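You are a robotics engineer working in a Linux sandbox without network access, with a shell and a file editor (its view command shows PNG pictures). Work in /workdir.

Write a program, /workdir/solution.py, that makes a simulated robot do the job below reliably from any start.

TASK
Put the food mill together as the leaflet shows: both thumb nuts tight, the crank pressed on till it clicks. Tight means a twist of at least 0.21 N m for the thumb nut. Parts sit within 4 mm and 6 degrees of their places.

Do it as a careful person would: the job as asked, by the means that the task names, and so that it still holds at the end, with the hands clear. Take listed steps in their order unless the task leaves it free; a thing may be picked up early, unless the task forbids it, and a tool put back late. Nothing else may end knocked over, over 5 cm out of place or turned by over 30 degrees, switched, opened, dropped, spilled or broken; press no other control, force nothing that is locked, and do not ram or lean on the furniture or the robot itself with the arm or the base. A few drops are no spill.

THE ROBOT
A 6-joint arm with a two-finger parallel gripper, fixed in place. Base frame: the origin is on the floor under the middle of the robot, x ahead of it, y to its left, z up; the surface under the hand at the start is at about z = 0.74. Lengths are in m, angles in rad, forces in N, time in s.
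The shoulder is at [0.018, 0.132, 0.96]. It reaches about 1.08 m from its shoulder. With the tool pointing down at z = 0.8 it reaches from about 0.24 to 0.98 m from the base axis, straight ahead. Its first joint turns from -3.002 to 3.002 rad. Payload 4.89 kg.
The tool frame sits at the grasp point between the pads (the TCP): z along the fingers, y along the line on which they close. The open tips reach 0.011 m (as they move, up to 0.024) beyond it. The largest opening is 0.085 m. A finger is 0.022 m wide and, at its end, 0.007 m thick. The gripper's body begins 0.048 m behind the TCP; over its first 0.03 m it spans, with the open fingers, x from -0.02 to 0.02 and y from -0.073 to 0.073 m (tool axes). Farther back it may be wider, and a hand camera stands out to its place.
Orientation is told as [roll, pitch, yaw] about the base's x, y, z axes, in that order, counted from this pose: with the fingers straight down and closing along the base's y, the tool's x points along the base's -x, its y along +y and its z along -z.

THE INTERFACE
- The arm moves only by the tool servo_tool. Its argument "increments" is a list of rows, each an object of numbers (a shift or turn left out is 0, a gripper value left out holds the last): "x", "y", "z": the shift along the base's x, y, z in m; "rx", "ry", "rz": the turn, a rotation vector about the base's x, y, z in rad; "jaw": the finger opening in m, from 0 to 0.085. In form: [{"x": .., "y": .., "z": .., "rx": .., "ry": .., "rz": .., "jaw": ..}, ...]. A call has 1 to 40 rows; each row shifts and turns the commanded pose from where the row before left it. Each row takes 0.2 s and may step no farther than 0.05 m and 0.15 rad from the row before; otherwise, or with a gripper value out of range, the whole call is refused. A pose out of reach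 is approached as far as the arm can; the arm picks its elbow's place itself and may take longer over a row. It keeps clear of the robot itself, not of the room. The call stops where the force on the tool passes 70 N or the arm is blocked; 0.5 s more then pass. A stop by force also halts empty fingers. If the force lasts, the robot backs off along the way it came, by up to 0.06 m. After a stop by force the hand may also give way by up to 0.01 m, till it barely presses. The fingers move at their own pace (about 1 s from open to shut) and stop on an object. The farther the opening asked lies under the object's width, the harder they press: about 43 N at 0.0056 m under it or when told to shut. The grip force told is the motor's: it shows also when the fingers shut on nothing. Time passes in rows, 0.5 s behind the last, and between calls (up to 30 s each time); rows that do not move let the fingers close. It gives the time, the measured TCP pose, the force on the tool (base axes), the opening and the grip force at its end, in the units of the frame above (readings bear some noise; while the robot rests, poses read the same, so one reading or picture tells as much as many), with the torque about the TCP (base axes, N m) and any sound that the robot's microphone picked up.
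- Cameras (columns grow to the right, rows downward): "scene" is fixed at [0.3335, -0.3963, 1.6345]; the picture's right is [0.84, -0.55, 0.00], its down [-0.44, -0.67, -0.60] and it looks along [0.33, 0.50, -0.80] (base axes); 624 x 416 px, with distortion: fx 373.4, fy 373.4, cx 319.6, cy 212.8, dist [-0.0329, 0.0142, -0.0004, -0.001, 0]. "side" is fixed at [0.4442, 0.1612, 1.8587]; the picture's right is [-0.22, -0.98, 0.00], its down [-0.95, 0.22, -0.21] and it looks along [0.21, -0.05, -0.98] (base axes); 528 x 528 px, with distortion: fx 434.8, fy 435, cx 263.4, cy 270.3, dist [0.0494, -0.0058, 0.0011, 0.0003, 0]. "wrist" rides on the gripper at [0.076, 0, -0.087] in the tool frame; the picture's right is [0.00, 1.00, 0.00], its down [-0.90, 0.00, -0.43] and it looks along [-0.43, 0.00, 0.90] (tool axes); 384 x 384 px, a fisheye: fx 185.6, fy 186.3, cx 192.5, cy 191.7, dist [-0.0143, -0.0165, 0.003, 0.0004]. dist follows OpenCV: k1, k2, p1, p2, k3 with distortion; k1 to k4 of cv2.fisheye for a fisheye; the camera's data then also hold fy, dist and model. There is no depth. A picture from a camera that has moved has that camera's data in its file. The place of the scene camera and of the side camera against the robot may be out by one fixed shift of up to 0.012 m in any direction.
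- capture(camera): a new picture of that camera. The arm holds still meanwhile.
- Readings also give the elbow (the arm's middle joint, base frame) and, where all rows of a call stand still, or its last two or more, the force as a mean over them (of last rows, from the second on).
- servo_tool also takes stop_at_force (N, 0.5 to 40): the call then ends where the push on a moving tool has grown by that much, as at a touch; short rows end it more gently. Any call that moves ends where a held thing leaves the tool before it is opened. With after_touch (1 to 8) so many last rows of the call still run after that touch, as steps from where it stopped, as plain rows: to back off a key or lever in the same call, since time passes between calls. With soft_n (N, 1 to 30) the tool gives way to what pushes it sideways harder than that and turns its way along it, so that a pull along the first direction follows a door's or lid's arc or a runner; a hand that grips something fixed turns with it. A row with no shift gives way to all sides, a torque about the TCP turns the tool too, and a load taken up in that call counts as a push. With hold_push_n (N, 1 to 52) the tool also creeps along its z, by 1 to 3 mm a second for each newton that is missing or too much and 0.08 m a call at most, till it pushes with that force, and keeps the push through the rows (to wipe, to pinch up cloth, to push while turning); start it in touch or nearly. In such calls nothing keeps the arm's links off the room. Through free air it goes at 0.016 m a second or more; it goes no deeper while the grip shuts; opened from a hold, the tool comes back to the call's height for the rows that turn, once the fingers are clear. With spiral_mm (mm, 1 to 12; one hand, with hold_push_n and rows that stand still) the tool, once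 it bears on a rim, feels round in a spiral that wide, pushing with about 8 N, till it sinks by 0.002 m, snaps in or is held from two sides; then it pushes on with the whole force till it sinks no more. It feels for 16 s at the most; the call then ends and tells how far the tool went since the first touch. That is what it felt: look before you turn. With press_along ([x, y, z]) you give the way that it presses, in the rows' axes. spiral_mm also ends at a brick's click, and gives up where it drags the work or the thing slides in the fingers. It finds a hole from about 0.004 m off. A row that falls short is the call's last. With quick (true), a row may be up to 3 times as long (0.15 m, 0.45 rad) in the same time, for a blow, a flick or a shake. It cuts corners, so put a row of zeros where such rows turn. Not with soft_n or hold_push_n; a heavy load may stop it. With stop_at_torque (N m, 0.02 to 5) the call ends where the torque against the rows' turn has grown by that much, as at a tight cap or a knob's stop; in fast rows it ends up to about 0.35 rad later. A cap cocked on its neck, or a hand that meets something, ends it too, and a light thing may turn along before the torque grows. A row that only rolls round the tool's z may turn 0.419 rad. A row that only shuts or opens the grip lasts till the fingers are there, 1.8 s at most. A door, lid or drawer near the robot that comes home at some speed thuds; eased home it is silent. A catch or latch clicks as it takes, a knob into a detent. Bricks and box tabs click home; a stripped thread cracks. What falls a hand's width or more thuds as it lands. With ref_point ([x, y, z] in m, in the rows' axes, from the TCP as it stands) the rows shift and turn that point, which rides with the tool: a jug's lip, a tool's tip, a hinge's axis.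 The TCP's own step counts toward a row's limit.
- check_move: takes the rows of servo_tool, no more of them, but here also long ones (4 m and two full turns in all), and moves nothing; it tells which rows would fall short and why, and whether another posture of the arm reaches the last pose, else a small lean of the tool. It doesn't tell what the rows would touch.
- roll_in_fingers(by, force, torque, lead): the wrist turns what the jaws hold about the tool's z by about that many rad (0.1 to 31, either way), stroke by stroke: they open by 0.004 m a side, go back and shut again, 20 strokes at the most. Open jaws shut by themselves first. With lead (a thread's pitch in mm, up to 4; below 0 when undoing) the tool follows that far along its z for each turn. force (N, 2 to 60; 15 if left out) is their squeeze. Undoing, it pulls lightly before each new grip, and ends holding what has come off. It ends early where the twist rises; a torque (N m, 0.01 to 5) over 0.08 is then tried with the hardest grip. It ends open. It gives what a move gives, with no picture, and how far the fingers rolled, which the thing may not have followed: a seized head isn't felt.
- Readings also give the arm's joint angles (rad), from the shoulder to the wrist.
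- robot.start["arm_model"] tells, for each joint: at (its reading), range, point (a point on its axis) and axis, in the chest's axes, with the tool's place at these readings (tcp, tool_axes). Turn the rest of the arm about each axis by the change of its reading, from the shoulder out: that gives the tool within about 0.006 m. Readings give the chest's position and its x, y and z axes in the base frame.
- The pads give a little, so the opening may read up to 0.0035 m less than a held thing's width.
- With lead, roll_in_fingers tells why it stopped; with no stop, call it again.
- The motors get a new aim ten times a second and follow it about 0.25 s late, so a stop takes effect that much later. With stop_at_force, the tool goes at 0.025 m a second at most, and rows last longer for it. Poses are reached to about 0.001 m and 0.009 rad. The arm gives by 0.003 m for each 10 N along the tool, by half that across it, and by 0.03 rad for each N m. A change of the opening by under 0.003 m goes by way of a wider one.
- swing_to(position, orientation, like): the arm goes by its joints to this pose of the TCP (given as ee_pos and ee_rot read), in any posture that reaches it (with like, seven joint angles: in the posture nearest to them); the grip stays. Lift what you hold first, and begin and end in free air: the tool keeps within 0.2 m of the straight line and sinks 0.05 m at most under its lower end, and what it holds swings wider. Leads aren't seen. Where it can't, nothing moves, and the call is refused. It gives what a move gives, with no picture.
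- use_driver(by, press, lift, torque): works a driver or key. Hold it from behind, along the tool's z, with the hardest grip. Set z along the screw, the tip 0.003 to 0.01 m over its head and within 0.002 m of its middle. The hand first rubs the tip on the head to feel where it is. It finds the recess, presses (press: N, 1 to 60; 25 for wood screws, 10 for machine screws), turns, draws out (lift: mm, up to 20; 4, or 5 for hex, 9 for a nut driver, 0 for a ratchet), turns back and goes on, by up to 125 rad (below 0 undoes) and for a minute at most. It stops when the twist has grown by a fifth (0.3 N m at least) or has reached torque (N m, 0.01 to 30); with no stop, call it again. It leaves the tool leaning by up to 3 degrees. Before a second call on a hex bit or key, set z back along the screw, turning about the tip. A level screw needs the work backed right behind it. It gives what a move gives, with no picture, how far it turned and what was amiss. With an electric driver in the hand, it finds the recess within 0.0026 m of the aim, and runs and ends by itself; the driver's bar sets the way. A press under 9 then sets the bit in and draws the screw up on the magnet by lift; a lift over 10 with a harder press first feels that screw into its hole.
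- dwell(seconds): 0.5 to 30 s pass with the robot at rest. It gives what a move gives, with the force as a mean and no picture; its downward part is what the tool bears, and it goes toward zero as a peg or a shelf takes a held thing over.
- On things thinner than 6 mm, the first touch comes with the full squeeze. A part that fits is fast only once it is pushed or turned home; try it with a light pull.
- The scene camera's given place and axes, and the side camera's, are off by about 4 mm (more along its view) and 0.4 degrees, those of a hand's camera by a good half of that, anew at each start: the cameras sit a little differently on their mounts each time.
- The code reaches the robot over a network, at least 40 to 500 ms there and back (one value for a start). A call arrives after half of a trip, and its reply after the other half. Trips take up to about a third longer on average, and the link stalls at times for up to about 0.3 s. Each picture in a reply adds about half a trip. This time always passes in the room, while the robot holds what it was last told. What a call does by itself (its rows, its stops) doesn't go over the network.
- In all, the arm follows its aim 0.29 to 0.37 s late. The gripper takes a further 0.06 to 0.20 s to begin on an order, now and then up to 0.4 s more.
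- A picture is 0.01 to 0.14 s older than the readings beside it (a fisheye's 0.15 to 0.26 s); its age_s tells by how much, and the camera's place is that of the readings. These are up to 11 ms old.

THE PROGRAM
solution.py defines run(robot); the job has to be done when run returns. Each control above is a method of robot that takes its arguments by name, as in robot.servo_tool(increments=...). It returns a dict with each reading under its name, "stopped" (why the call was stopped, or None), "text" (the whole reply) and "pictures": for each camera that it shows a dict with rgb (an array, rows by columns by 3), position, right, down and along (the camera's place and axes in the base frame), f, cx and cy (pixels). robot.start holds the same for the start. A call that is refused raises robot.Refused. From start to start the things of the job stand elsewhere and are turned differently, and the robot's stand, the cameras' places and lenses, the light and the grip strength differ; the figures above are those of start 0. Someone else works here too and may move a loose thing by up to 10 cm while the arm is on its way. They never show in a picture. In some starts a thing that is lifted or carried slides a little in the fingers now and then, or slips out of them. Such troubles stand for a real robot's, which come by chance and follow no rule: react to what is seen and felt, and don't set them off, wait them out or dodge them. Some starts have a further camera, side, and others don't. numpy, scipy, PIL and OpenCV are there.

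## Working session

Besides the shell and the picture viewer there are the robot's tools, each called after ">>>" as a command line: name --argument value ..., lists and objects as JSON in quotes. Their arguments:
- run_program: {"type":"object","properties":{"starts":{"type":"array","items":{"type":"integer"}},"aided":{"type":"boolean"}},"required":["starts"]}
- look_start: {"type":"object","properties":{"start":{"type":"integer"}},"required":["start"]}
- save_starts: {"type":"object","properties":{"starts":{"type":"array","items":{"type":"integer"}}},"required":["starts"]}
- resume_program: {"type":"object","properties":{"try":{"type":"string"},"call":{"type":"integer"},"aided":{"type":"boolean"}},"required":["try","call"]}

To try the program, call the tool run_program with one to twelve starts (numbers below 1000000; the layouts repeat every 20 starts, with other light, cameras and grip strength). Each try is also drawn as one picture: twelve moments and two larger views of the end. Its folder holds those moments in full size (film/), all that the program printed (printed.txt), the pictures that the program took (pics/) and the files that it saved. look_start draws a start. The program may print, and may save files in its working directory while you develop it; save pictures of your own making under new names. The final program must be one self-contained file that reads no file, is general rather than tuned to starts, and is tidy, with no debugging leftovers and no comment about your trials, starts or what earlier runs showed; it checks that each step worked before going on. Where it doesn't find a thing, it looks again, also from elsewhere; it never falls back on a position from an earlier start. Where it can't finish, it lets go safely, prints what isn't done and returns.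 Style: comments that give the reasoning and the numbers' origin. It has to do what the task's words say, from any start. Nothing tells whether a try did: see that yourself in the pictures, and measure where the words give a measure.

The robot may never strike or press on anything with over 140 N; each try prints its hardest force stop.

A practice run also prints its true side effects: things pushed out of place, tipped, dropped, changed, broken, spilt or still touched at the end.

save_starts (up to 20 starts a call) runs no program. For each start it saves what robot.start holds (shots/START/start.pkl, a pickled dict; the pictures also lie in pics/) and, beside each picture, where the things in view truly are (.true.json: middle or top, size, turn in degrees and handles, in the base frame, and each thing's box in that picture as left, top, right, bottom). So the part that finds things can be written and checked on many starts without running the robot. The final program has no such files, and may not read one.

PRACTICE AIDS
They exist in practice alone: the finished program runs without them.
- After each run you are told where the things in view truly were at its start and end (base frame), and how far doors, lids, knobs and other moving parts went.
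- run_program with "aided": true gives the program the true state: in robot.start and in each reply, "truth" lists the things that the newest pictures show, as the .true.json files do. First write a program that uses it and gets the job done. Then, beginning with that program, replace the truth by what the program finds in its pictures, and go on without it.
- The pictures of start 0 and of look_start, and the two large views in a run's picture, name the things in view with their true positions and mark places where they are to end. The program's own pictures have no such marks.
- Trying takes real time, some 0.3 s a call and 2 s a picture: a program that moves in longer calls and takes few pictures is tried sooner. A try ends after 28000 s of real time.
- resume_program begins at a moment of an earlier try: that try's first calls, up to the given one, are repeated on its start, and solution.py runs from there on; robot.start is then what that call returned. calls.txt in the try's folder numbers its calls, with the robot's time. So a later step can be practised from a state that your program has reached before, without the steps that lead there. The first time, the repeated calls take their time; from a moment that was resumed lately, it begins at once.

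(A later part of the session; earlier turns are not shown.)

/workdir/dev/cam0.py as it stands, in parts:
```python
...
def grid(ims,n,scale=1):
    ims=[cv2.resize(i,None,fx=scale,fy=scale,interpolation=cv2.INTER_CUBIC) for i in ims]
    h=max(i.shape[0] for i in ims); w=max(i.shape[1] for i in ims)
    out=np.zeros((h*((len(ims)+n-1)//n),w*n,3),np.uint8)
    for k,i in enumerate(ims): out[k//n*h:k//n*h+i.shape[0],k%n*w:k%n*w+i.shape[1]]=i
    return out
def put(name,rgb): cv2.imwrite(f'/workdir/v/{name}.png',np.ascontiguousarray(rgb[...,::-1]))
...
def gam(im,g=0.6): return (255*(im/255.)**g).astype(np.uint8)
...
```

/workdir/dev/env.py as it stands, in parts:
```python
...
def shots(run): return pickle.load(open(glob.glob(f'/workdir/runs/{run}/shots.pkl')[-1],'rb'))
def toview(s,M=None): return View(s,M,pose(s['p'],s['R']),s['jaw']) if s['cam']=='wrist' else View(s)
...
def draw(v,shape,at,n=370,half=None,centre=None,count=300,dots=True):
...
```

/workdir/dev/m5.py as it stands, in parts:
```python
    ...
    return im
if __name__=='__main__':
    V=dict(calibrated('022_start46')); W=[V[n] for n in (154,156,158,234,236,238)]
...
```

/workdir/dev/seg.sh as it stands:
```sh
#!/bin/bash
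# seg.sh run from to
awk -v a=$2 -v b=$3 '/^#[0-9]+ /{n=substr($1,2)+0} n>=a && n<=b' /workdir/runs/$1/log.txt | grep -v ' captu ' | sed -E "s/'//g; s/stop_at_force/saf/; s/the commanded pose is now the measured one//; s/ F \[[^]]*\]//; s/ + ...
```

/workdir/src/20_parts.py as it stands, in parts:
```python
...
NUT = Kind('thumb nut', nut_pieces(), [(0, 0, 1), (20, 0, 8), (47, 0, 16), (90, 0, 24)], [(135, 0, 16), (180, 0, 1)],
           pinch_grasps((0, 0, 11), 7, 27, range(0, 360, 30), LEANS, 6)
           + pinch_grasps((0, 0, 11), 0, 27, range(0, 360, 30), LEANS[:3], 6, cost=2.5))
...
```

>>> run_program --starts '[80,81,82,84,86,88,90,91]'

```text
start 80: the program ran to its end; ended at 1178 s after 631 calls; force stops 0; side effects: none; picture: runs/030_start80/film.png
truly, at the start (base frame, m): mill stand middle [0.605, 0.195, 0.823], turned 13.0 degrees; pulp bowl middle [0.578, 0.412, 0.776], turned 54.0 degrees; mill hopper middle [0.778, 0.493, 0.782], turned -88.0 degrees; sieve disc middle [0.573, 0.011, 0.759], turned -16.0 degrees; mill rotor middle [0.513, -0.196, 0.788], turned -105.0 degrees; bridge bar middle [0.84, -0.113, 0.769], turned -91.0 degrees; thumb nut middle [0.698, -0.261, 0.751], turned 34.0 degrees; thumb nut middle [0.753, -0.148, 0.758], turned -143.0 degrees; mill crank middle [0.976, -0.136, 0.766], turned 42.0 degrees; bowl board middle [0.698, 0.49, 0.745], turned -88.0 degrees
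truly, at the end (base frame, m): mill stand middle [0.605, 0.195, 0.823], turned 13.0 degrees; pulp bowl middle [0.606, 0.194, 0.78], turned 36.0 degrees; mill hopper middle [0.605, 0.194, 0.842], turned -167.0 degrees; sieve disc middle [0.605, 0.194, 0.823], turned 27.0 degrees; mill rotor middle [0.604, 0.194, 0.868], turned -65.0 degrees; bridge bar middle [0.605, 0.195, 0.88], turned 12.0 degrees; thumb nut middle [0.698, -0.261, 0.751], turned 34.0 degrees; thumb nut middle [0.693, 0.215, 0.893], turned -105.0 degrees; mill crank middle [0.976, -0.136, 0.766], turned 42.0 degrees; bowl board middle [0.698, 0.49, 0.745], turned -88.0 degrees; blue t-shirt middle [0.705, 0.76, 0.772], its own corners (two of the hem, then the upper outer ends) [[0.7, 0.839, 0.741], [0.709, 0.767, 0.741], [0.606, 0.71, 0.741], [0.781, 0.814, 0.741]], the middle of its top edge [0.682, 0.676, 0.745], 20% lying open

start 81: the program ran to its end; ended at 1560 s after 626 calls; force stops 0; side effects: none; picture: runs/030_start81/film.png
truly, at the start (base frame, m): mill stand middle [0.705, -0.005, 0.823], turned -90.0 degrees; pulp bowl middle [0.588, 0.315, 0.776], turned 74.0 degrees; mill hopper middle [0.795, 0.245, 0.782], turned 103.0 degrees; sieve disc middle [0.609, -0.223, 0.759], turned -12.0 degrees; mill rotor middle [0.745, -0.235, 0.804], turned 180.0 degrees; bridge bar middle [0.85, -0.31, 0.769], turned -90.0 degrees; thumb nut middle [0.751, -0.153, 0.748], turned -51.0 degrees; thumb nut middle [0.586, -0.324, 0.758], turned 115.0 degrees; mill crank middle [0.857, -0.08, 0.762], turned -105.0 degrees; mill parts board middle [0.725, -0.31, 0.754], turned -90.0 degrees
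truly, at the end (base frame, m): mill stand middle [0.705, -0.005, 0.823], turned -90.0 degrees; pulp bowl middle [0.705, -0.005, 0.78], turned -18.0 degrees; mill hopper middle [0.705, -0.005, 0.842], turned 90.0 degrees; sieve disc middle [0.705, -0.005, 0.823], turned 17.0 degrees; mill rotor middle [0.705, -0.005, 0.869], turned -171.0 degrees; bridge bar middle [0.706, -0.006, 0.88], turned -90.0 degrees; thumb nut middle [0.705, -0.095, 0.893], turned 7.0 degrees; thumb nut middle [0.705, 0.085, 0.893], turned 77.0 degrees; mill crank middle [0.705, 0.025, 0.932], turned 90.0 degrees; mill parts board middle [0.725, -0.31, 0.754], turned -90.0 degrees; checked tea towel middle [0.68, -0.578, 0.766], its own corners [[0.692, -0.51, 0.741], [0.584, -0.544, 0.741], [0.619, -0.638, 0.741], [0.705, -0.53, 0.778]], 21% lying open

start 82: the program ran to its end; ended at 1194 s after 465 calls; force stops 0; side effects: none; picture: runs/030_start82/film.png
truly, at the start (base frame, m): mill stand middle [0.565, -0.102, 0.823], turned 46.0 degrees; pulp bowl middle [0.598, 0.226, 0.776], turned 38.0 degrees; mill hopper middle [0.811, 0.232, 0.782], turned 4.0 degrees; sieve disc middle [0.538, -0.306, 0.756], turned -93.0 degrees; mill rotor middle [0.839, -0.155, 0.789], turned 114.0 degrees; bridge bar middle [0.85, -0.41, 0.769], turned -90.0 degrees; thumb nut middle [0.744, -0.214, 0.748], turned 141.0 degrees; thumb nut middle [0.674, -0.301, 0.758], turned -92.0 degrees; mill crank middle [0.55, -0.442, 0.767], turned 165.0 degrees; bowl board middle [0.695, 0.195, 0.745], turned -92.0 degrees; blue t-shirt middle [0.704, 0.46, 0.772], its own corners (two of the hem, then the upper outer ends) [[0.7, 0.539, 0.741], [0.708, 0.467, 0.741], [0.606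, 0.411, 0.741], [0.781, 0.515, 0.741]], the middle of its top edge [0.682, 0.376, 0.745], 20% lying open
truly, at the end (base frame, m): mill stand middle [0.564, -0.102, 0.823], turned 46.0 degrees; pulp bowl middle [0.564, -0.1, 0.78], turned 61.0 degrees; mill hopper middle [0.564, -0.101, 0.842], turned 46.0 degrees; sieve disc middle [0.564, -0.101, 0.823], turned -67.0 degrees; mill rotor middle [0.564, -0.102, 0.869], turned 106.0 degrees; bridge bar middle [0.565, -0.101, 0.88], turned 47.0 degrees; thumb nut middle [0.502, -0.166, 0.893], turned 121.0 degrees; thumb nut middle [0.627, -0.037, 0.893], turned 79.0 degrees; mill crank middle [0.543, -0.123, 0.932], turned -135.0 degrees; mill parts board middle [0.725, -0.41, 0.754], turned -90.0 degrees; checked tea towel middle [0.68, -0.678, 0.766], its own corners [[0.692, -0.61, 0.741], [0.585, -0.644, 0.741], [0.62, -0.738, 0.741], [0.705, -0.63, 0.778]], 21% lying open

start 84: the program ran to its end; ended at 1165 s after 478 calls; force stops 0; side effects: none; picture: runs/030_start84/film.png
truly, at the start (base frame, m): mill stand middle [0.571, -0.058, 0.823], turned -157.0 degrees; pulp bowl middle [0.524, 0.229, 0.776], turned -116.0 degrees; mill hopper middle [0.851, 0.279, 0.781], turned 180.0 degrees; sieve disc middle [0.575, -0.285, 0.759], turned 180.0 degrees; mill rotor middle [0.887, -0.403, 0.792], turned 86.0 degrees; bridge bar middle [0.8, -0.36, 0.769], turned -90.0 degrees; thumb nut middle [0.696, -0.258, 0.758], turned -112.0 degrees; thumb nut middle [0.527, -0.403, 0.758], turned 2.0 degrees; mill crank middle [0.678, -0.411, 0.772], turned 69.0 degrees; bowl board middle [0.676, 0.258, 0.745], turned -87.0 degrees; blue t-shirt middle [0.655, 0.51, 0.772],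 its own corners (two of the hem, then the upper outer ends) [[0.65, 0.589, 0.741], [0.659, 0.517, 0.741], [0.556, 0.46, 0.741], [0.731, 0.564, 0.741]], the middle of its top edge [0.632, 0.426, 0.745], 20% lying open
truly, at the end (base frame, m): mill stand middle [0.571, -0.058, 0.823], turned -157.0 degrees; pulp bowl middle [0.571, -0.058, 0.78], turned -120.0 degrees; mill hopper middle [0.571, -0.059, 0.842], turned -157.0 degrees; sieve disc middle [0.572, -0.06, 0.823], turned -175.0 degrees; mill rotor middle [0.571, -0.059, 0.868], turned 84.0 degrees; bridge bar middle [0.57, -0.059, 0.88], turned 23.0 degrees; thumb nut middle [0.488, -0.094, 0.893], turned 150.0 degrees; thumb nut middle [0.654, -0.023, 0.893], turned 63.0 degrees; mill crank middle [0.599, -0.048, 0.932], turned 22.0 degrees; bowl board middle [0.676, 0.258, 0.745], turned -87.0 degrees; blue t-shirt middle [0.655, 0.51, 0.772], its own corners (two of the hem, then the upper outer ends) [[0.65, 0.589, 0.741], [0.659, 0.517, 0.741], [0.556, 0.46, 0.741], [0.731, 0.564, 0.741]], the middle of its top edge [0.632, 0.426, 0.745], 20% lying open

start 86: the program ran to its end; ended at 2303 s after 1086 calls; force stops 0; side effects: none; picture: runs/030_start86/film.png
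truly, at the start (base frame, m): mill stand middle [0.492, 0.184, 0.823], turned -180.0 degrees; pulp bowl middle [0.552, 0.365, 0.776], turned 72.0 degrees; mill hopper middle [0.72, 0.461, 0.782], turned -89.0 degrees; sieve disc middle [0.441, 0.014, 0.754], turned 161.0 degrees; mill rotor middle [0.695, 0.147, 0.789], turned -6.0 degrees; bridge bar middle [0.75, -0.16, 0.769], turned -90.0 degrees; thumb nut middle [0.47, -0.17, 0.758], turned 127.0 degrees; thumb nut middle [0.684, -0.159, 0.758], turned -152.0 degrees; mill crank middle [0.642, 0.011, 0.752], turned -30.0 degrees; checked tea towel middle [0.58, -0.428, 0.766], its own corners [[0.592, -0.36, 0.741], [0.485, -0.394, 0.741], [0.52, -0.488, 0.741], [0.605, -0.38, 0.778]], 21% lying open; mill parts board middle [0.625, -0.16, 0.754], turned -90.0 degrees; long white dish middle [0.845, -0.23, 0.748], turned -90.0 degrees
truly, at the end (base frame, m): mill stand middle [0.492, 0.184, 0.823], turned -180.0 degrees; pulp bowl middle [0.492, 0.185, 0.78], turned 40.0 degrees; mill hopper middle [0.491, 0.185, 0.842], turned -180.0 degrees; sieve disc middle [0.492, 0.184, 0.823], turned 167.0 degrees; mill rotor middle [0.492, 0.184, 0.868], turned 0.0 degrees; bridge bar middle [0.491, 0.185, 0.88], turned 1.0 degrees; thumb nut middle [0.401, 0.184, 0.893], turned -147.0 degrees; thumb nut middle [0.684, -0.159, 0.758], turned -152.0 degrees; mill crank middle [0.642, 0.011, 0.752], turned -30.0 degrees; mill parts board middle [0.625, -0.16, 0.754], turned -90.0 degrees; checked tea towel middle [0.58, -0.428, 0.766], its own corners [[0.592, -0.36, 0.741], [0.485, -0.394, 0.741], [0.52, -0.488, 0.741], [0.605, -0.38, 0.778]], 21% lying open

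start 88: the program ran to its end; ended at 2471 s after 1179 calls; force stops 0; side effects: none; picture: runs/030_start88/film.png
truly, at the start (base frame, m): mill stand middle [0.654, -0.008, 0.823], turned -8.0 degrees; pulp bowl middle [0.578, 0.213, 0.776], turned -43.0 degrees; mill hopper middle [0.802, 0.338, 0.782], turned -4.0 degrees; sieve disc middle [0.529, -0.178, 0.755], turned -3.0 degrees; mill rotor middle [0.735, -0.187, 0.798], turned 162.0 degrees; bridge bar middle [0.846, -0.305, 0.769], turned -89.0 degrees; thumb nut middle [0.937, -0.311, 0.755], turned 59.0 degrees; thumb nut middle [0.566, -0.305, 0.758], turned -163.0 degrees; mill crank middle [0.861, -0.029, 0.762], turned 143.0 degrees; bowl board middle [0.738, 0.269, 0.745], turned -92.0 degrees
truly, at the end (base frame, m): mill stand middle [0.654, -0.008, 0.823], turned -8.0 degrees; pulp bowl middle [0.654, -0.007, 0.78], turned -64.0 degrees; mill hopper middle [0.653, -0.008, 0.842], turned -8.0 degrees; sieve disc middle [0.653, -0.009, 0.823], turned 12.0 degrees; mill rotor middle [0.653, -0.009, 0.868], turned 171.0 degrees; bridge bar middle [0.654, -0.008, 0.88], turned -8.0 degrees; thumb nut middle [0.565, 0.005, 0.893], turned -59.0 degrees; thumb nut middle [0.743, -0.021, 0.893], turned 80.0 degrees; mill crank middle [0.861, -0.029, 0.762], turned 143.0 degrees; mill parts board middle [0.721, -0.306, 0.754], turned -89.0 degrees; checked tea towel middle [0.68, -0.578, 0.766], its own corners [[0.692, -0.51, 0.741], [0.584, -0.544, 0.741], [0.619, -0.638, 0.741], [0.705, -0.53, 0.778]], 21% lying open

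start 90: the program ran to its end; ended at 1005 s after 481 calls; force stops 0; side effects: none; picture: runs/030_start90/film.png
truly, at the start (base frame, m): mill stand middle [0.658, -0.021, 0.823], turned 161.0 degrees; pulp bowl middle [0.455, 0.32, 0.775], turned -153.0 degrees; mill hopper middle [0.792, 0.31, 0.782], turned 179.0 degrees; sieve disc middle [0.445, -0.373, 0.757], turned -131.0 degrees; mill rotor middle [0.64, -0.248, 0.804], turned -179.0 degrees; bridge bar middle [0.746, -0.32, 0.769], turned -89.0 degrees; thumb nut middle [0.475, -0.13, 0.748], turned 30.0 degrees; thumb nut middle [0.673, -0.445, 0.758], turned 39.0 degrees; mill crank middle [0.799, -0.375, 0.763], turned -106.0 degrees; mill parts board middle [0.621, -0.323, 0.754], turned -89.0 degrees; checked tea towel middle [0.58, -0.578, 0.766], its own corners [[0.592, -0.51, 0.741], [0.485, -0.544, 0.741], [0.52, -0.638, 0.741], [0.605, -0.53, 0.778]], 21% lying open
truly, at the end (base frame, m): mill stand middle [0.658, -0.021, 0.823], turned 161.0 degrees; pulp bowl middle [0.659, -0.022, 0.78], turned 168.0 degrees; mill hopper middle [0.658, -0.021, 0.842], turned 160.0 degrees; sieve disc middle [0.659, -0.021, 0.823], turned -77.0 degrees; mill rotor middle [0.658, -0.021, 0.868], turned -160.0 degrees; bridge bar middle [0.657, -0.021, 0.88], turned -20.0 degrees; thumb nut middle [0.573, 0.009, 0.893], turned -143.0 degrees; thumb nut middle [0.641, -0.052, 0.837], turned 139.0 degrees; mill crank middle [0.799, -0.375, 0.763], turned -106.0 degrees; bowl board middle [0.628, 0.315, 0.745], turned -90.0 degrees; blue t-shirt middle [0.604, 0.56, 0.772], its own corners (two of the hem, then the upper outer ends) [[0.6, 0.639, 0.741], [0.608, 0.567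, 0.741], [0.506, 0.511, 0.741], [0.681, 0.615, 0.741]], the middle of its top edge [0.582, 0.476, 0.745], 20% lying open

start 91: the program ran to its end; ended at 1363 s after 788 calls; force stops 1, the hardest at 70 N; side effects: none; picture: runs/030_start91/film.png
truly, at the start (base frame, m): mill stand middle [0.647, 0.079, 0.823], turned 158.0 degrees; pulp bowl middle [0.531, 0.358, 0.776], turned 47.0 degrees; mill hopper middle [0.785, 0.43, 0.782], turned -173.0 degrees; sieve disc middle [0.493, -0.115, 0.756], turned 30.0 degrees; mill rotor middle [0.691, -0.384, 0.799], turned -132.0 degrees; bridge bar middle [0.8, -0.26, 0.769], turned -90.0 degrees; thumb nut middle [0.663, -0.109, 0.75], turned 154.0 degrees; thumb nut middle [0.735, -0.177, 0.758], turned 123.0 degrees; mill crank middle [0.493, -0.282, 0.767], turned -161.0 degrees; bowl board middle [0.664, 0.356, 0.745], turned -88.0 degrees; blue t-shirt middle [0.655, 0.61, 0.772], its own corners (two of the hem, then the upper outer ends) [[0.65, 0.689, 0.741], [0.659, 0.617, 0.741], [0.556, 0.56, 0.741], [0.731, 0.664, 0.741]], the middle of its top edge [0.632, 0.526, 0.745], 20% lying open
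truly, at the end (base frame, m): mill stand middle [0.647, 0.079, 0.823], turned 158.0 degrees; pulp bowl middle [0.647, 0.078, 0.78], turned 24.0 degrees; mill hopper middle [0.647, 0.078, 0.842], turned 158.0 degrees; sieve disc middle [0.646, 0.079, 0.823], turned 50.0 degrees; mill rotor middle [0.647, 0.078, 0.868], turned -103.0 degrees; bridge bar middle [0.647, 0.078, 0.88], turned -23.0 degrees; thumb nut middle [0.73, 0.045, 0.893], turned 137.0 degrees; thumb nut middle [0.735, -0.177, 0.758], turned 123.0 degrees; mill crank middle [0.493, -0.282, 0.767], turned -161.0 degrees; bowl board middle [0.664, 0.356, 0.745], turned -88.0 degrees; blue t-shirt middle [0.655, 0.61, 0.771], its own corners (two of the hem, then the upper outer ends) [[0.65, 0.689, 0.741], [0.659, 0.617, 0.741], [0.556, 0.56, 0.741], [0.731, 0.664, 0.741]], the middle of its top edge [0.632, 0.526, 0.745], 20% lying open
```

```bash
cd /workdir; for k in 80 86 88 90 91; do dev/brief.sh runs/030_start$k | cut -c1-120 | grep -v -E 'tw0|shove|arm stopped|heard: thud$' | head -24; done
```

```text
== runs/030_start80
#63  hover [0.7778 0.4932 0.7497] 0.0 0.1 
#63 Setback: the hopper is no longer where it was.
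55: hopper [-0.6 0.7 70.4] 0.2 e0.88  downs 2
   #183  w 0.0002 34.9 stopped in row 6: the held thing left the tool; the commanded pose is now the measured one
#184 Setback: the bridge bar is not in the fingers as it should be.
FORCED DROP [ 0.8196 -0.0915  0.8414]
FORCED DROP [ 0.7535 -0.1482  0.8437]
#272  near thumb nut [(0.38, [0.75, -0.1623, 0.7614], 80
#278 grasp 17.1 52 32
#284 Setback: the thumb nut is not in the fingers as it should be.
   #285  w 0.0 36.2 stopped in row 1: the held thing left the tool; the commanded pose is now the measured one
#318 Setback: the thumb nut does not sit right.
#326  near thumb nut [(0.52, [0.6918, 0.214, 0.8801], 6
#352 Setback: the thumb nut does not sit right.
#360  near thumb nut [(0.46, [0.6892, 0.2181, 0.8827], 24
#366  near thumb nut [(0.43, [0.6906, 0.2107, 0.8827], 27
#372  near thumb nut [(0.32, [0.5783, 0.1553, 0.8211], 90
#378  near thumb nut [(0.55, [0.6921, 0.2165, 0.8804], 7
#394 Setback: no place to look from is within reach.
   #396  w 0.0851 0.0 out of reach, approached as far as the arm can: row 2 (row 2: joint 3 at its end (1 is at the shou
#419  near thumb nut [(0.21, [0.8949, 0.7297, 0.7708], 133
#421  near thumb nut []
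#427  near thumb nut [(0.27, [0.9084, 0.714, 0.7542], 39
== runs/030_start86
118: rotor [ 0.1 -0.2 78.2] 0.2 e0.73  pecks 2
FORCED DROP [ 0.7288 -0.1335  0.8422]
FORCED DROP [0.4235 0.0639 0.9237]
#272 Setback: the thumb nut does not sit right.
#280  near thumb nut [(0.48, [0.4044, 0.1795, 0.8832], 29
#286  near thumb nut [(0.47, [0.4061, 0.1862, 0.8828], 29
#308  near thumb nut [(0.36, [0.8906, 0.6499, 0.7407], 59
#314  near thumb nut [(0.13, [0.8443, 0.7123, 0.7612], 94
#320  near thumb nut [(0.1, [0.5579, -0.4029, 0.7549], 81
#342  near thumb nut [(0.16, [0.5671, 0.6181, 0.7513], 60
#348  near thumb nut [(0.14, [0.7989, 0.6814, 0.7612], 84
#354  near thumb nut [(0.45, [0.8788, 0.6767, 0.7368], 62
#360  near thumb nut [(0.12, [0.5965, 0.6015, 0.7577], 119
#360 Setback: the thumb nut is not to be seen.
#384  near thumb nut [(0.07, [0.5758, -0.4274, 0.7443], 48
#390  near thumb nut [(0.36, [0.8938, 0.639, 0.747], 56
#396  near thumb nut [(0.17, [0.8437, 0.735, 0.7549], 55
#418  near thumb nut [(0.18, [0.8178, 0.7764, 0.7636], 89
#424  near thumb nut [(0.13, [0.564, 0.6185, 0.7512], 55
#430  near thumb nut [(0.48, [0.4572, 0.2164, 0.8794], 89
#436  near thumb nut [(0.49, [0.4016, 0.1838, 0.9026], 180
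#443  near thumb nut [(0.31, [0.8813, 0.6651, 0.7377], 58
#443 Setback: the thumb nut is not to be seen.
== runs/030_start88
FORCED DROP [ 0.809  -0.25    0.8473]
#174 grasp 12.1 11 31
#180 Setback: the fingers met something at the bridge bar.
#188 grasp 15.4 11 31
FORCED DROP [ 0.6599 -0.1511  0.9254]
#319 grasp 9.2 48 13
FORCED DROP [ 0.6168 -0.1135  0.9626]
#338  near thumb nut [(0.46, [0.6681, -0.0771, 0.84], 96
#344  near thumb nut [(0.47, [0.6574, -0.0546, 0.8504], 88
#391 Setback: the thumb nut does not sit right.
#399  near thumb nut [(0.46, [0.5634, 0.0007, 0.8828], 26
#405  near thumb nut [(0.32, [0.5652, 0.0042, 0.9022], 174
#427  near thumb nut [(0.26, [0.9895, 0.4923, 0.7491], 57
#433  near thumb nut [(0.09, [0.6642, 0.4104, 0.765], 90
#439  near thumb nut [(0.26, [0.939, 0.5751, 0.7435], 84
#461  near thumb nut [(0.21, [0.969, 0.5697, 0.7424], 98
#467  near thumb nut [(0.28, [0.9916, 0.5115, 0.759], 122
#473  near thumb nut [(0.26, [0.9796, 0.5169, 0.7375], 58
#479  near thumb nut [(0.11, [0.6199, 0.5351, 0.7658], 90
#479 Setback: the thumb nut is not to be seen.
#503  near thumb nut [(0.08, [0.6703, 0.4304, 0.7479], 59
#509  near thumb nut [(0.19, [0.944, 0.5789, 0.7347], 83
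#515  near thumb nut [(0.28, [0.9846, 0.507, 0.7753], 118
== runs/030_start90
crank 0.4499257302108538 [ 0.8343 -0.3542  0.7634]
FORCED DROP [ 0.7201 -0.2458  0.8836]
FORCED DROP [ 0.4777 -0.1312  0.8468]
FORCED DROP [ 0.7162 -0.2062  0.914 ]
#360  hold [-1.3  0.1  2.2] [ 0.2 -3.9  0. ] edge 0.44 -> 0.54 WIDE 
#391 Setback: the thumb nut is not where it was put.
#399  near thumb nut [(0.29, [0.6861, -0.0564, 0.886], 91
#405  near thumb nut [(0.55, [0.6446, -0.0526, 0.8225], 15
#405 Setback: the thumb nut cannot be gripped as it lies.
#413  near thumb nut [(0.55, [0.6446, -0.0526, 0.8225], 15
#413 Setback: the thumb nut cannot be gripped as it lies.
#421  near thumb nut [(0.55, [0.6444, -0.0531, 0.8223], 16
#421 Setback: the thumb nut cannot be gripped as it lies.
#429  near thumb nut [(0.53, [0.6391, -0.0518, 0.8449], 164
#429 Setback: the thumb nut cannot be gripped as it lies.
#437  near thumb nut [(0.55, [0.6447, -0.053, 0.8218], 16
#437 Setback: the thumb nut cannot be gripped as it lies.
#445  near thumb nut [(0.54, [0.6389, -0.052, 0.8441], 162
#445 Setback: the thumb nut cannot be gripped as it lies.
#453  near thumb nut [(0.55, [0.6457, -0.0496, 0.8234], 21
#453 Setback: the thumb nut cannot be gripped as it lies.
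#461  near thumb nut [(0.55, [0.6389, -0.0519, 0.8451], 163
#461 Setback: the thumb nut cannot be gripped as it lies.
== runs/030_start91
FORCED DROP [ 0.786  -0.2312  0.8413]
FORCED DROP [ 0.7012 -0.0234  0.951 ]
#228  near thumb nut [(0.43, [0.6866, 0.023, 0.8727], 86
#234 grasp 7.1 210 17
#241  hold [-0.  0. -0.] [0. 0. 0.] edge 0.38 -> 0.38 WIDE 
#243  hold [-1.2  0.1 -3.4] [-0.6 17.8  0.4] edge 0.37 -> 0.68 WIDE 
#264 Setback: the thumb nut does not sit right.
#272  near thumb nut [(0.44, [0.7351, 0.0488, 0.8814], 33
#278  near thumb nut [(0.5, [0.7269, 0.0426, 0.8817], 20
#285  hold [0. 0. 0.] [0. 0. 0.] edge 0.48 -> 0.48 WIDE 
#287  hold [0.2 0.1 2.4] [-0.5 -6.  -0.1] edge 0.48 -> 0.57 WIDE 
#304 Setback: the thumb nut does not sit right.
#312  near thumb nut [(0.29, [0.6949, 0.1034, 0.8639], 98
#318  near thumb nut [(0.51, [0.7277, 0.0496, 0.882], 27
#327 Setback: the thumb nut does not lift.
#335  near thumb nut [(0.32, [0.7098, 0.1002, 0.873], 95
#341  near thumb nut [(0.52, [0.7309, 0.0498, 0.8822], 28
#341 grasp 7.0 154 3
#401 Setback: the thumb nut is not where it was put.
#409  near thumb nut [(0.46, [0.7276, 0.0474, 0.8813], 21
#415  near thumb nut [(0.51, [0.7269, 0.0479, 0.8819], 21
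#441 Setback: the thumb nut does not sit right.
#449  near thumb nut [(0.47, [0.7355, 0.0487, 0.8814], 32
```

```bash
cd /workdir && for k in 80 86 88 91; do echo "== $k"; awk '/^#[0-9]+ /{n=$1} /FORCED/{f++} f>=2 && /near thumb|hover|PLACED|FORCED/{print n, $0}' runs/030_start$k/log.txt | sed -E 's/ +/ /g' | cut -c1-150 | awk '{print} /PLACED/{c++} c>=(K==88?3:1){exit}' K=$k | tail -7; done; grep -n 'force on the tool passe\|70 N\|force stop\|passed' runs/030_start91/log.txt | cut -c1-330
```

```text
== 80
#278 near thumb nut [(0.6, [0.7385, -0.1462, 0.7629], 89), (0.27, [0.7436, -0.151, 0.7464], 13)]
#280 hover [ 0.7387 -0.1462 0.7628] 89.7 0.62 
#282 hover [ 0.7389 -0.1462 0.7629] 89.8 0.72 
#293 near thumb nut [(0.6, [0.7466, -0.1706, 0.7468], 2), (0.59, [0.7466, -0.1706, 0.7468], 2)]
#295 hover [ 0.7469 -0.1704 0.7466] 2.0 0.74 
#297 hover [ 0.747 -0.1702 0.7464] 2.3 0.62 
#318 PLACED thumb nut [-88.9 0.6 141.4] 3.1 edge 0.76 
== 86
#228 FORCED DROP [0.4235 0.0639 0.9237]
#239 near thumb nut [(0.8, [0.4901, 0.0623, 0.7355], 2), (0.8, [0.4899, 0.0622, 0.7356], 3)]
#245 near thumb nut [(0.73, [0.4899, 0.0627, 0.7343], 5), (0.73, [0.49, 0.0627, 0.7344], 5)]
#247 hover [0.4899 0.0625 0.7348] 4.7 0.74 
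#249 hover [0.4901 0.0624 0.735 ] 3.0 0.66 
#272 PLACED thumb nut [-90.9 0.9 140.6] 4.1 edge 0.71 
== 88
#338 near thumb nut [(0.46, [0.6681, -0.0771, 0.84], 96), (0.44, [0.6599, -0.0541, 0.8486], 89)]
#344 near thumb nut [(0.47, [0.6574, -0.0546, 0.8504], 88), (0.38, [0.6587, -0.0538, 0.8558], 87)]
#344 near thumb nut [(0.47, [0.6574, -0.0546, 0.8504], 88), (0.38, [0.6587, -0.0538, 0.8558], 87)]
#366 near thumb nut [(0.7, [0.5903, -0.3352, 0.7456], 3), (0.69, [0.5904, -0.3352, 0.7457], 3)]
#368 hover [ 0.5899 -0.3352 0.7454] 2.7 0.77 
#370 hover [ 0.5898 -0.3352 0.7453] 2.8 0.55 
#391 PLACED thumb nut [ 90.5 -0.8 140.9] 5.4 edge 0.72 
== 91
#217 FORCED DROP [ 0.7012 -0.0234 0.951 ]
#228 near thumb nut [(0.43, [0.6866, 0.023, 0.8727], 86), (0.38, [0.6559, 0.0278, 0.9205], 102)]
#228 near thumb nut [(0.78, [0.6215, -0.0792, 0.7352], 3), (0.77, [0.6216, -0.0794, 0.7353], 2)]
#234 near thumb nut [(0.65, [0.6241, -0.0779, 0.7358], 17), (0.62, [0.6217, -0.0794, 0.7568], 178)]
#236 hover [ 0.6239 -0.0775 0.7353] 18.6 0.64 
#238 hover [ 0.6238 -0.0773 0.7352] 18.8 0.54 
#264 PLACED thumb nut [-89.7 0.5 141.1] 4.8 edge 0.76 
1171:#784 servo {'n': 16, 'd': [-268.3, 128.0, 7.1], 'jaw': 0.085} 1354.0 [0.5293, 0.6559, 0.9244] F [-0.6, -2.3, 0.6]  T [0.24, 0.01, 0.03] w 0.0851 0.0 stops so far: 1, the hardest at 70 N | stopped in row 14: the force on the tool passed its limit at 70 N (the readings are from after the stop); the commanded pose is now the m
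1173:#785 servo {'n': 4, 'd': [0.0, 0.0, 0.0]} 1355.6 [0.5293, 0.6557, 0.9246] F [-0.6, -3.5, -0.2] [-0.13, -3.36, 0.12] T [0.36, 0.01, 0.06] w 0.0851 0.0 stops so far: 1, the hardest at 70 N
1174:#786 servo {'stop_at_force': 12, 'n': 4, 'd': [-0.3, -1.1, 55.0]} 1359.0 [0.5293, 0.6543, 0.9787] F [-0.3, 0.5, 0.3] [-0.33, -0.13, -0.09] T [-0.01, -0.02, 0.02] w 0.0851 0.1 stops so far: 1, the hardest at 70 N
1176:#787 servo {'n': 17, 'd': [-31.8, -249.3, 50.5], 'jaw': 0.085} 1363.1 [0.4962, 0.4059, 1.0296] F [0.2, 0.7, 0.4] [0.04, 0.44, -0.01] T [-0.01, -0.01, -0.01] w 0.0851 0.1 stops so far: 1, the hardest at 70 N
```

```bash
cd /workdir/dev; export OMP_NUM_THREADS=1; cat > n1.py <<'EOF'
from env import *
def case(run,n):
    """the three close views before hover shot n, and the fitted pose"""
    S=[s for s in shots(run) if s['cam']=='wrist']; i=[k for k,s in enumerate(S) if s['n']==n][0]
    M=S[i]['mount']; return [toview(s,M) for s in S[i-3:i+2]], S[i]['fits'][0][1]
if __name__=='__main__':
    ims=[]
    for run,n in (('030_start80',295),('030_start86',247),('030_start88',368),('030_start91',236),('030_start86',None),('030_start80',None)):
        if n is None: n=[s['n'] for s in shots(run) if s.get('fits') and s['fits'][0][0]=='thumb nut'][0]
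        V,at=case(run,n); ims+=[gam(draw(v,NUT.shape,at,200,0.022,dots=False),.8) for v in V]
    put('a',grid(ims,5))
EOF
python3 n1.py; cd ..; dev/seg.sh 030_start91 778 784 150
```

```text
#778 servo {n: 9, d: [5.0, 230.4, -0.2], jaw: 0.085} 1335.9 [0.7602, 0.0713, 0.9785] [-0.07, 0.69, 0.09] T [0.01, -0.01, -0.03] w 0.0851 0.0 
#780 servo {n: 9, d: [4.9, 229.4, 0.3], jaw: 0.085} 1338.6 [0.7652, 0.301, 0.9784] [0.13, 0.58, 0.05] T [-0.03, 0.02, -0.01] w 0.0851 0.0 
#782 servo {n: 20, d: [31.6, 230.7, -141.3], jaw: 0.085} 1349.6 [0.7959, 0.531, 0.8386] [0.19, -0.22, -0.3] T [0.03, 0.05, -0.01] w 0.0851 0.0 
 near thumb nut []
 near thumb nut [(0.28, [0.8917, 0.629, 0.7611], 54), (0.27, [0.9277, 0.6389, 0.7532], 96)]
#784 servo {n: 16, d: [-268.3, 128.0, 7.1], jaw: 0.085} 1354.0 [0.5293, 0.6559, 0.9244] T [0.24, 0.01, 0.03] w 0.0851 0.0 stops so far: 1, the hardest
Setback: the arm stopped on its way.
```

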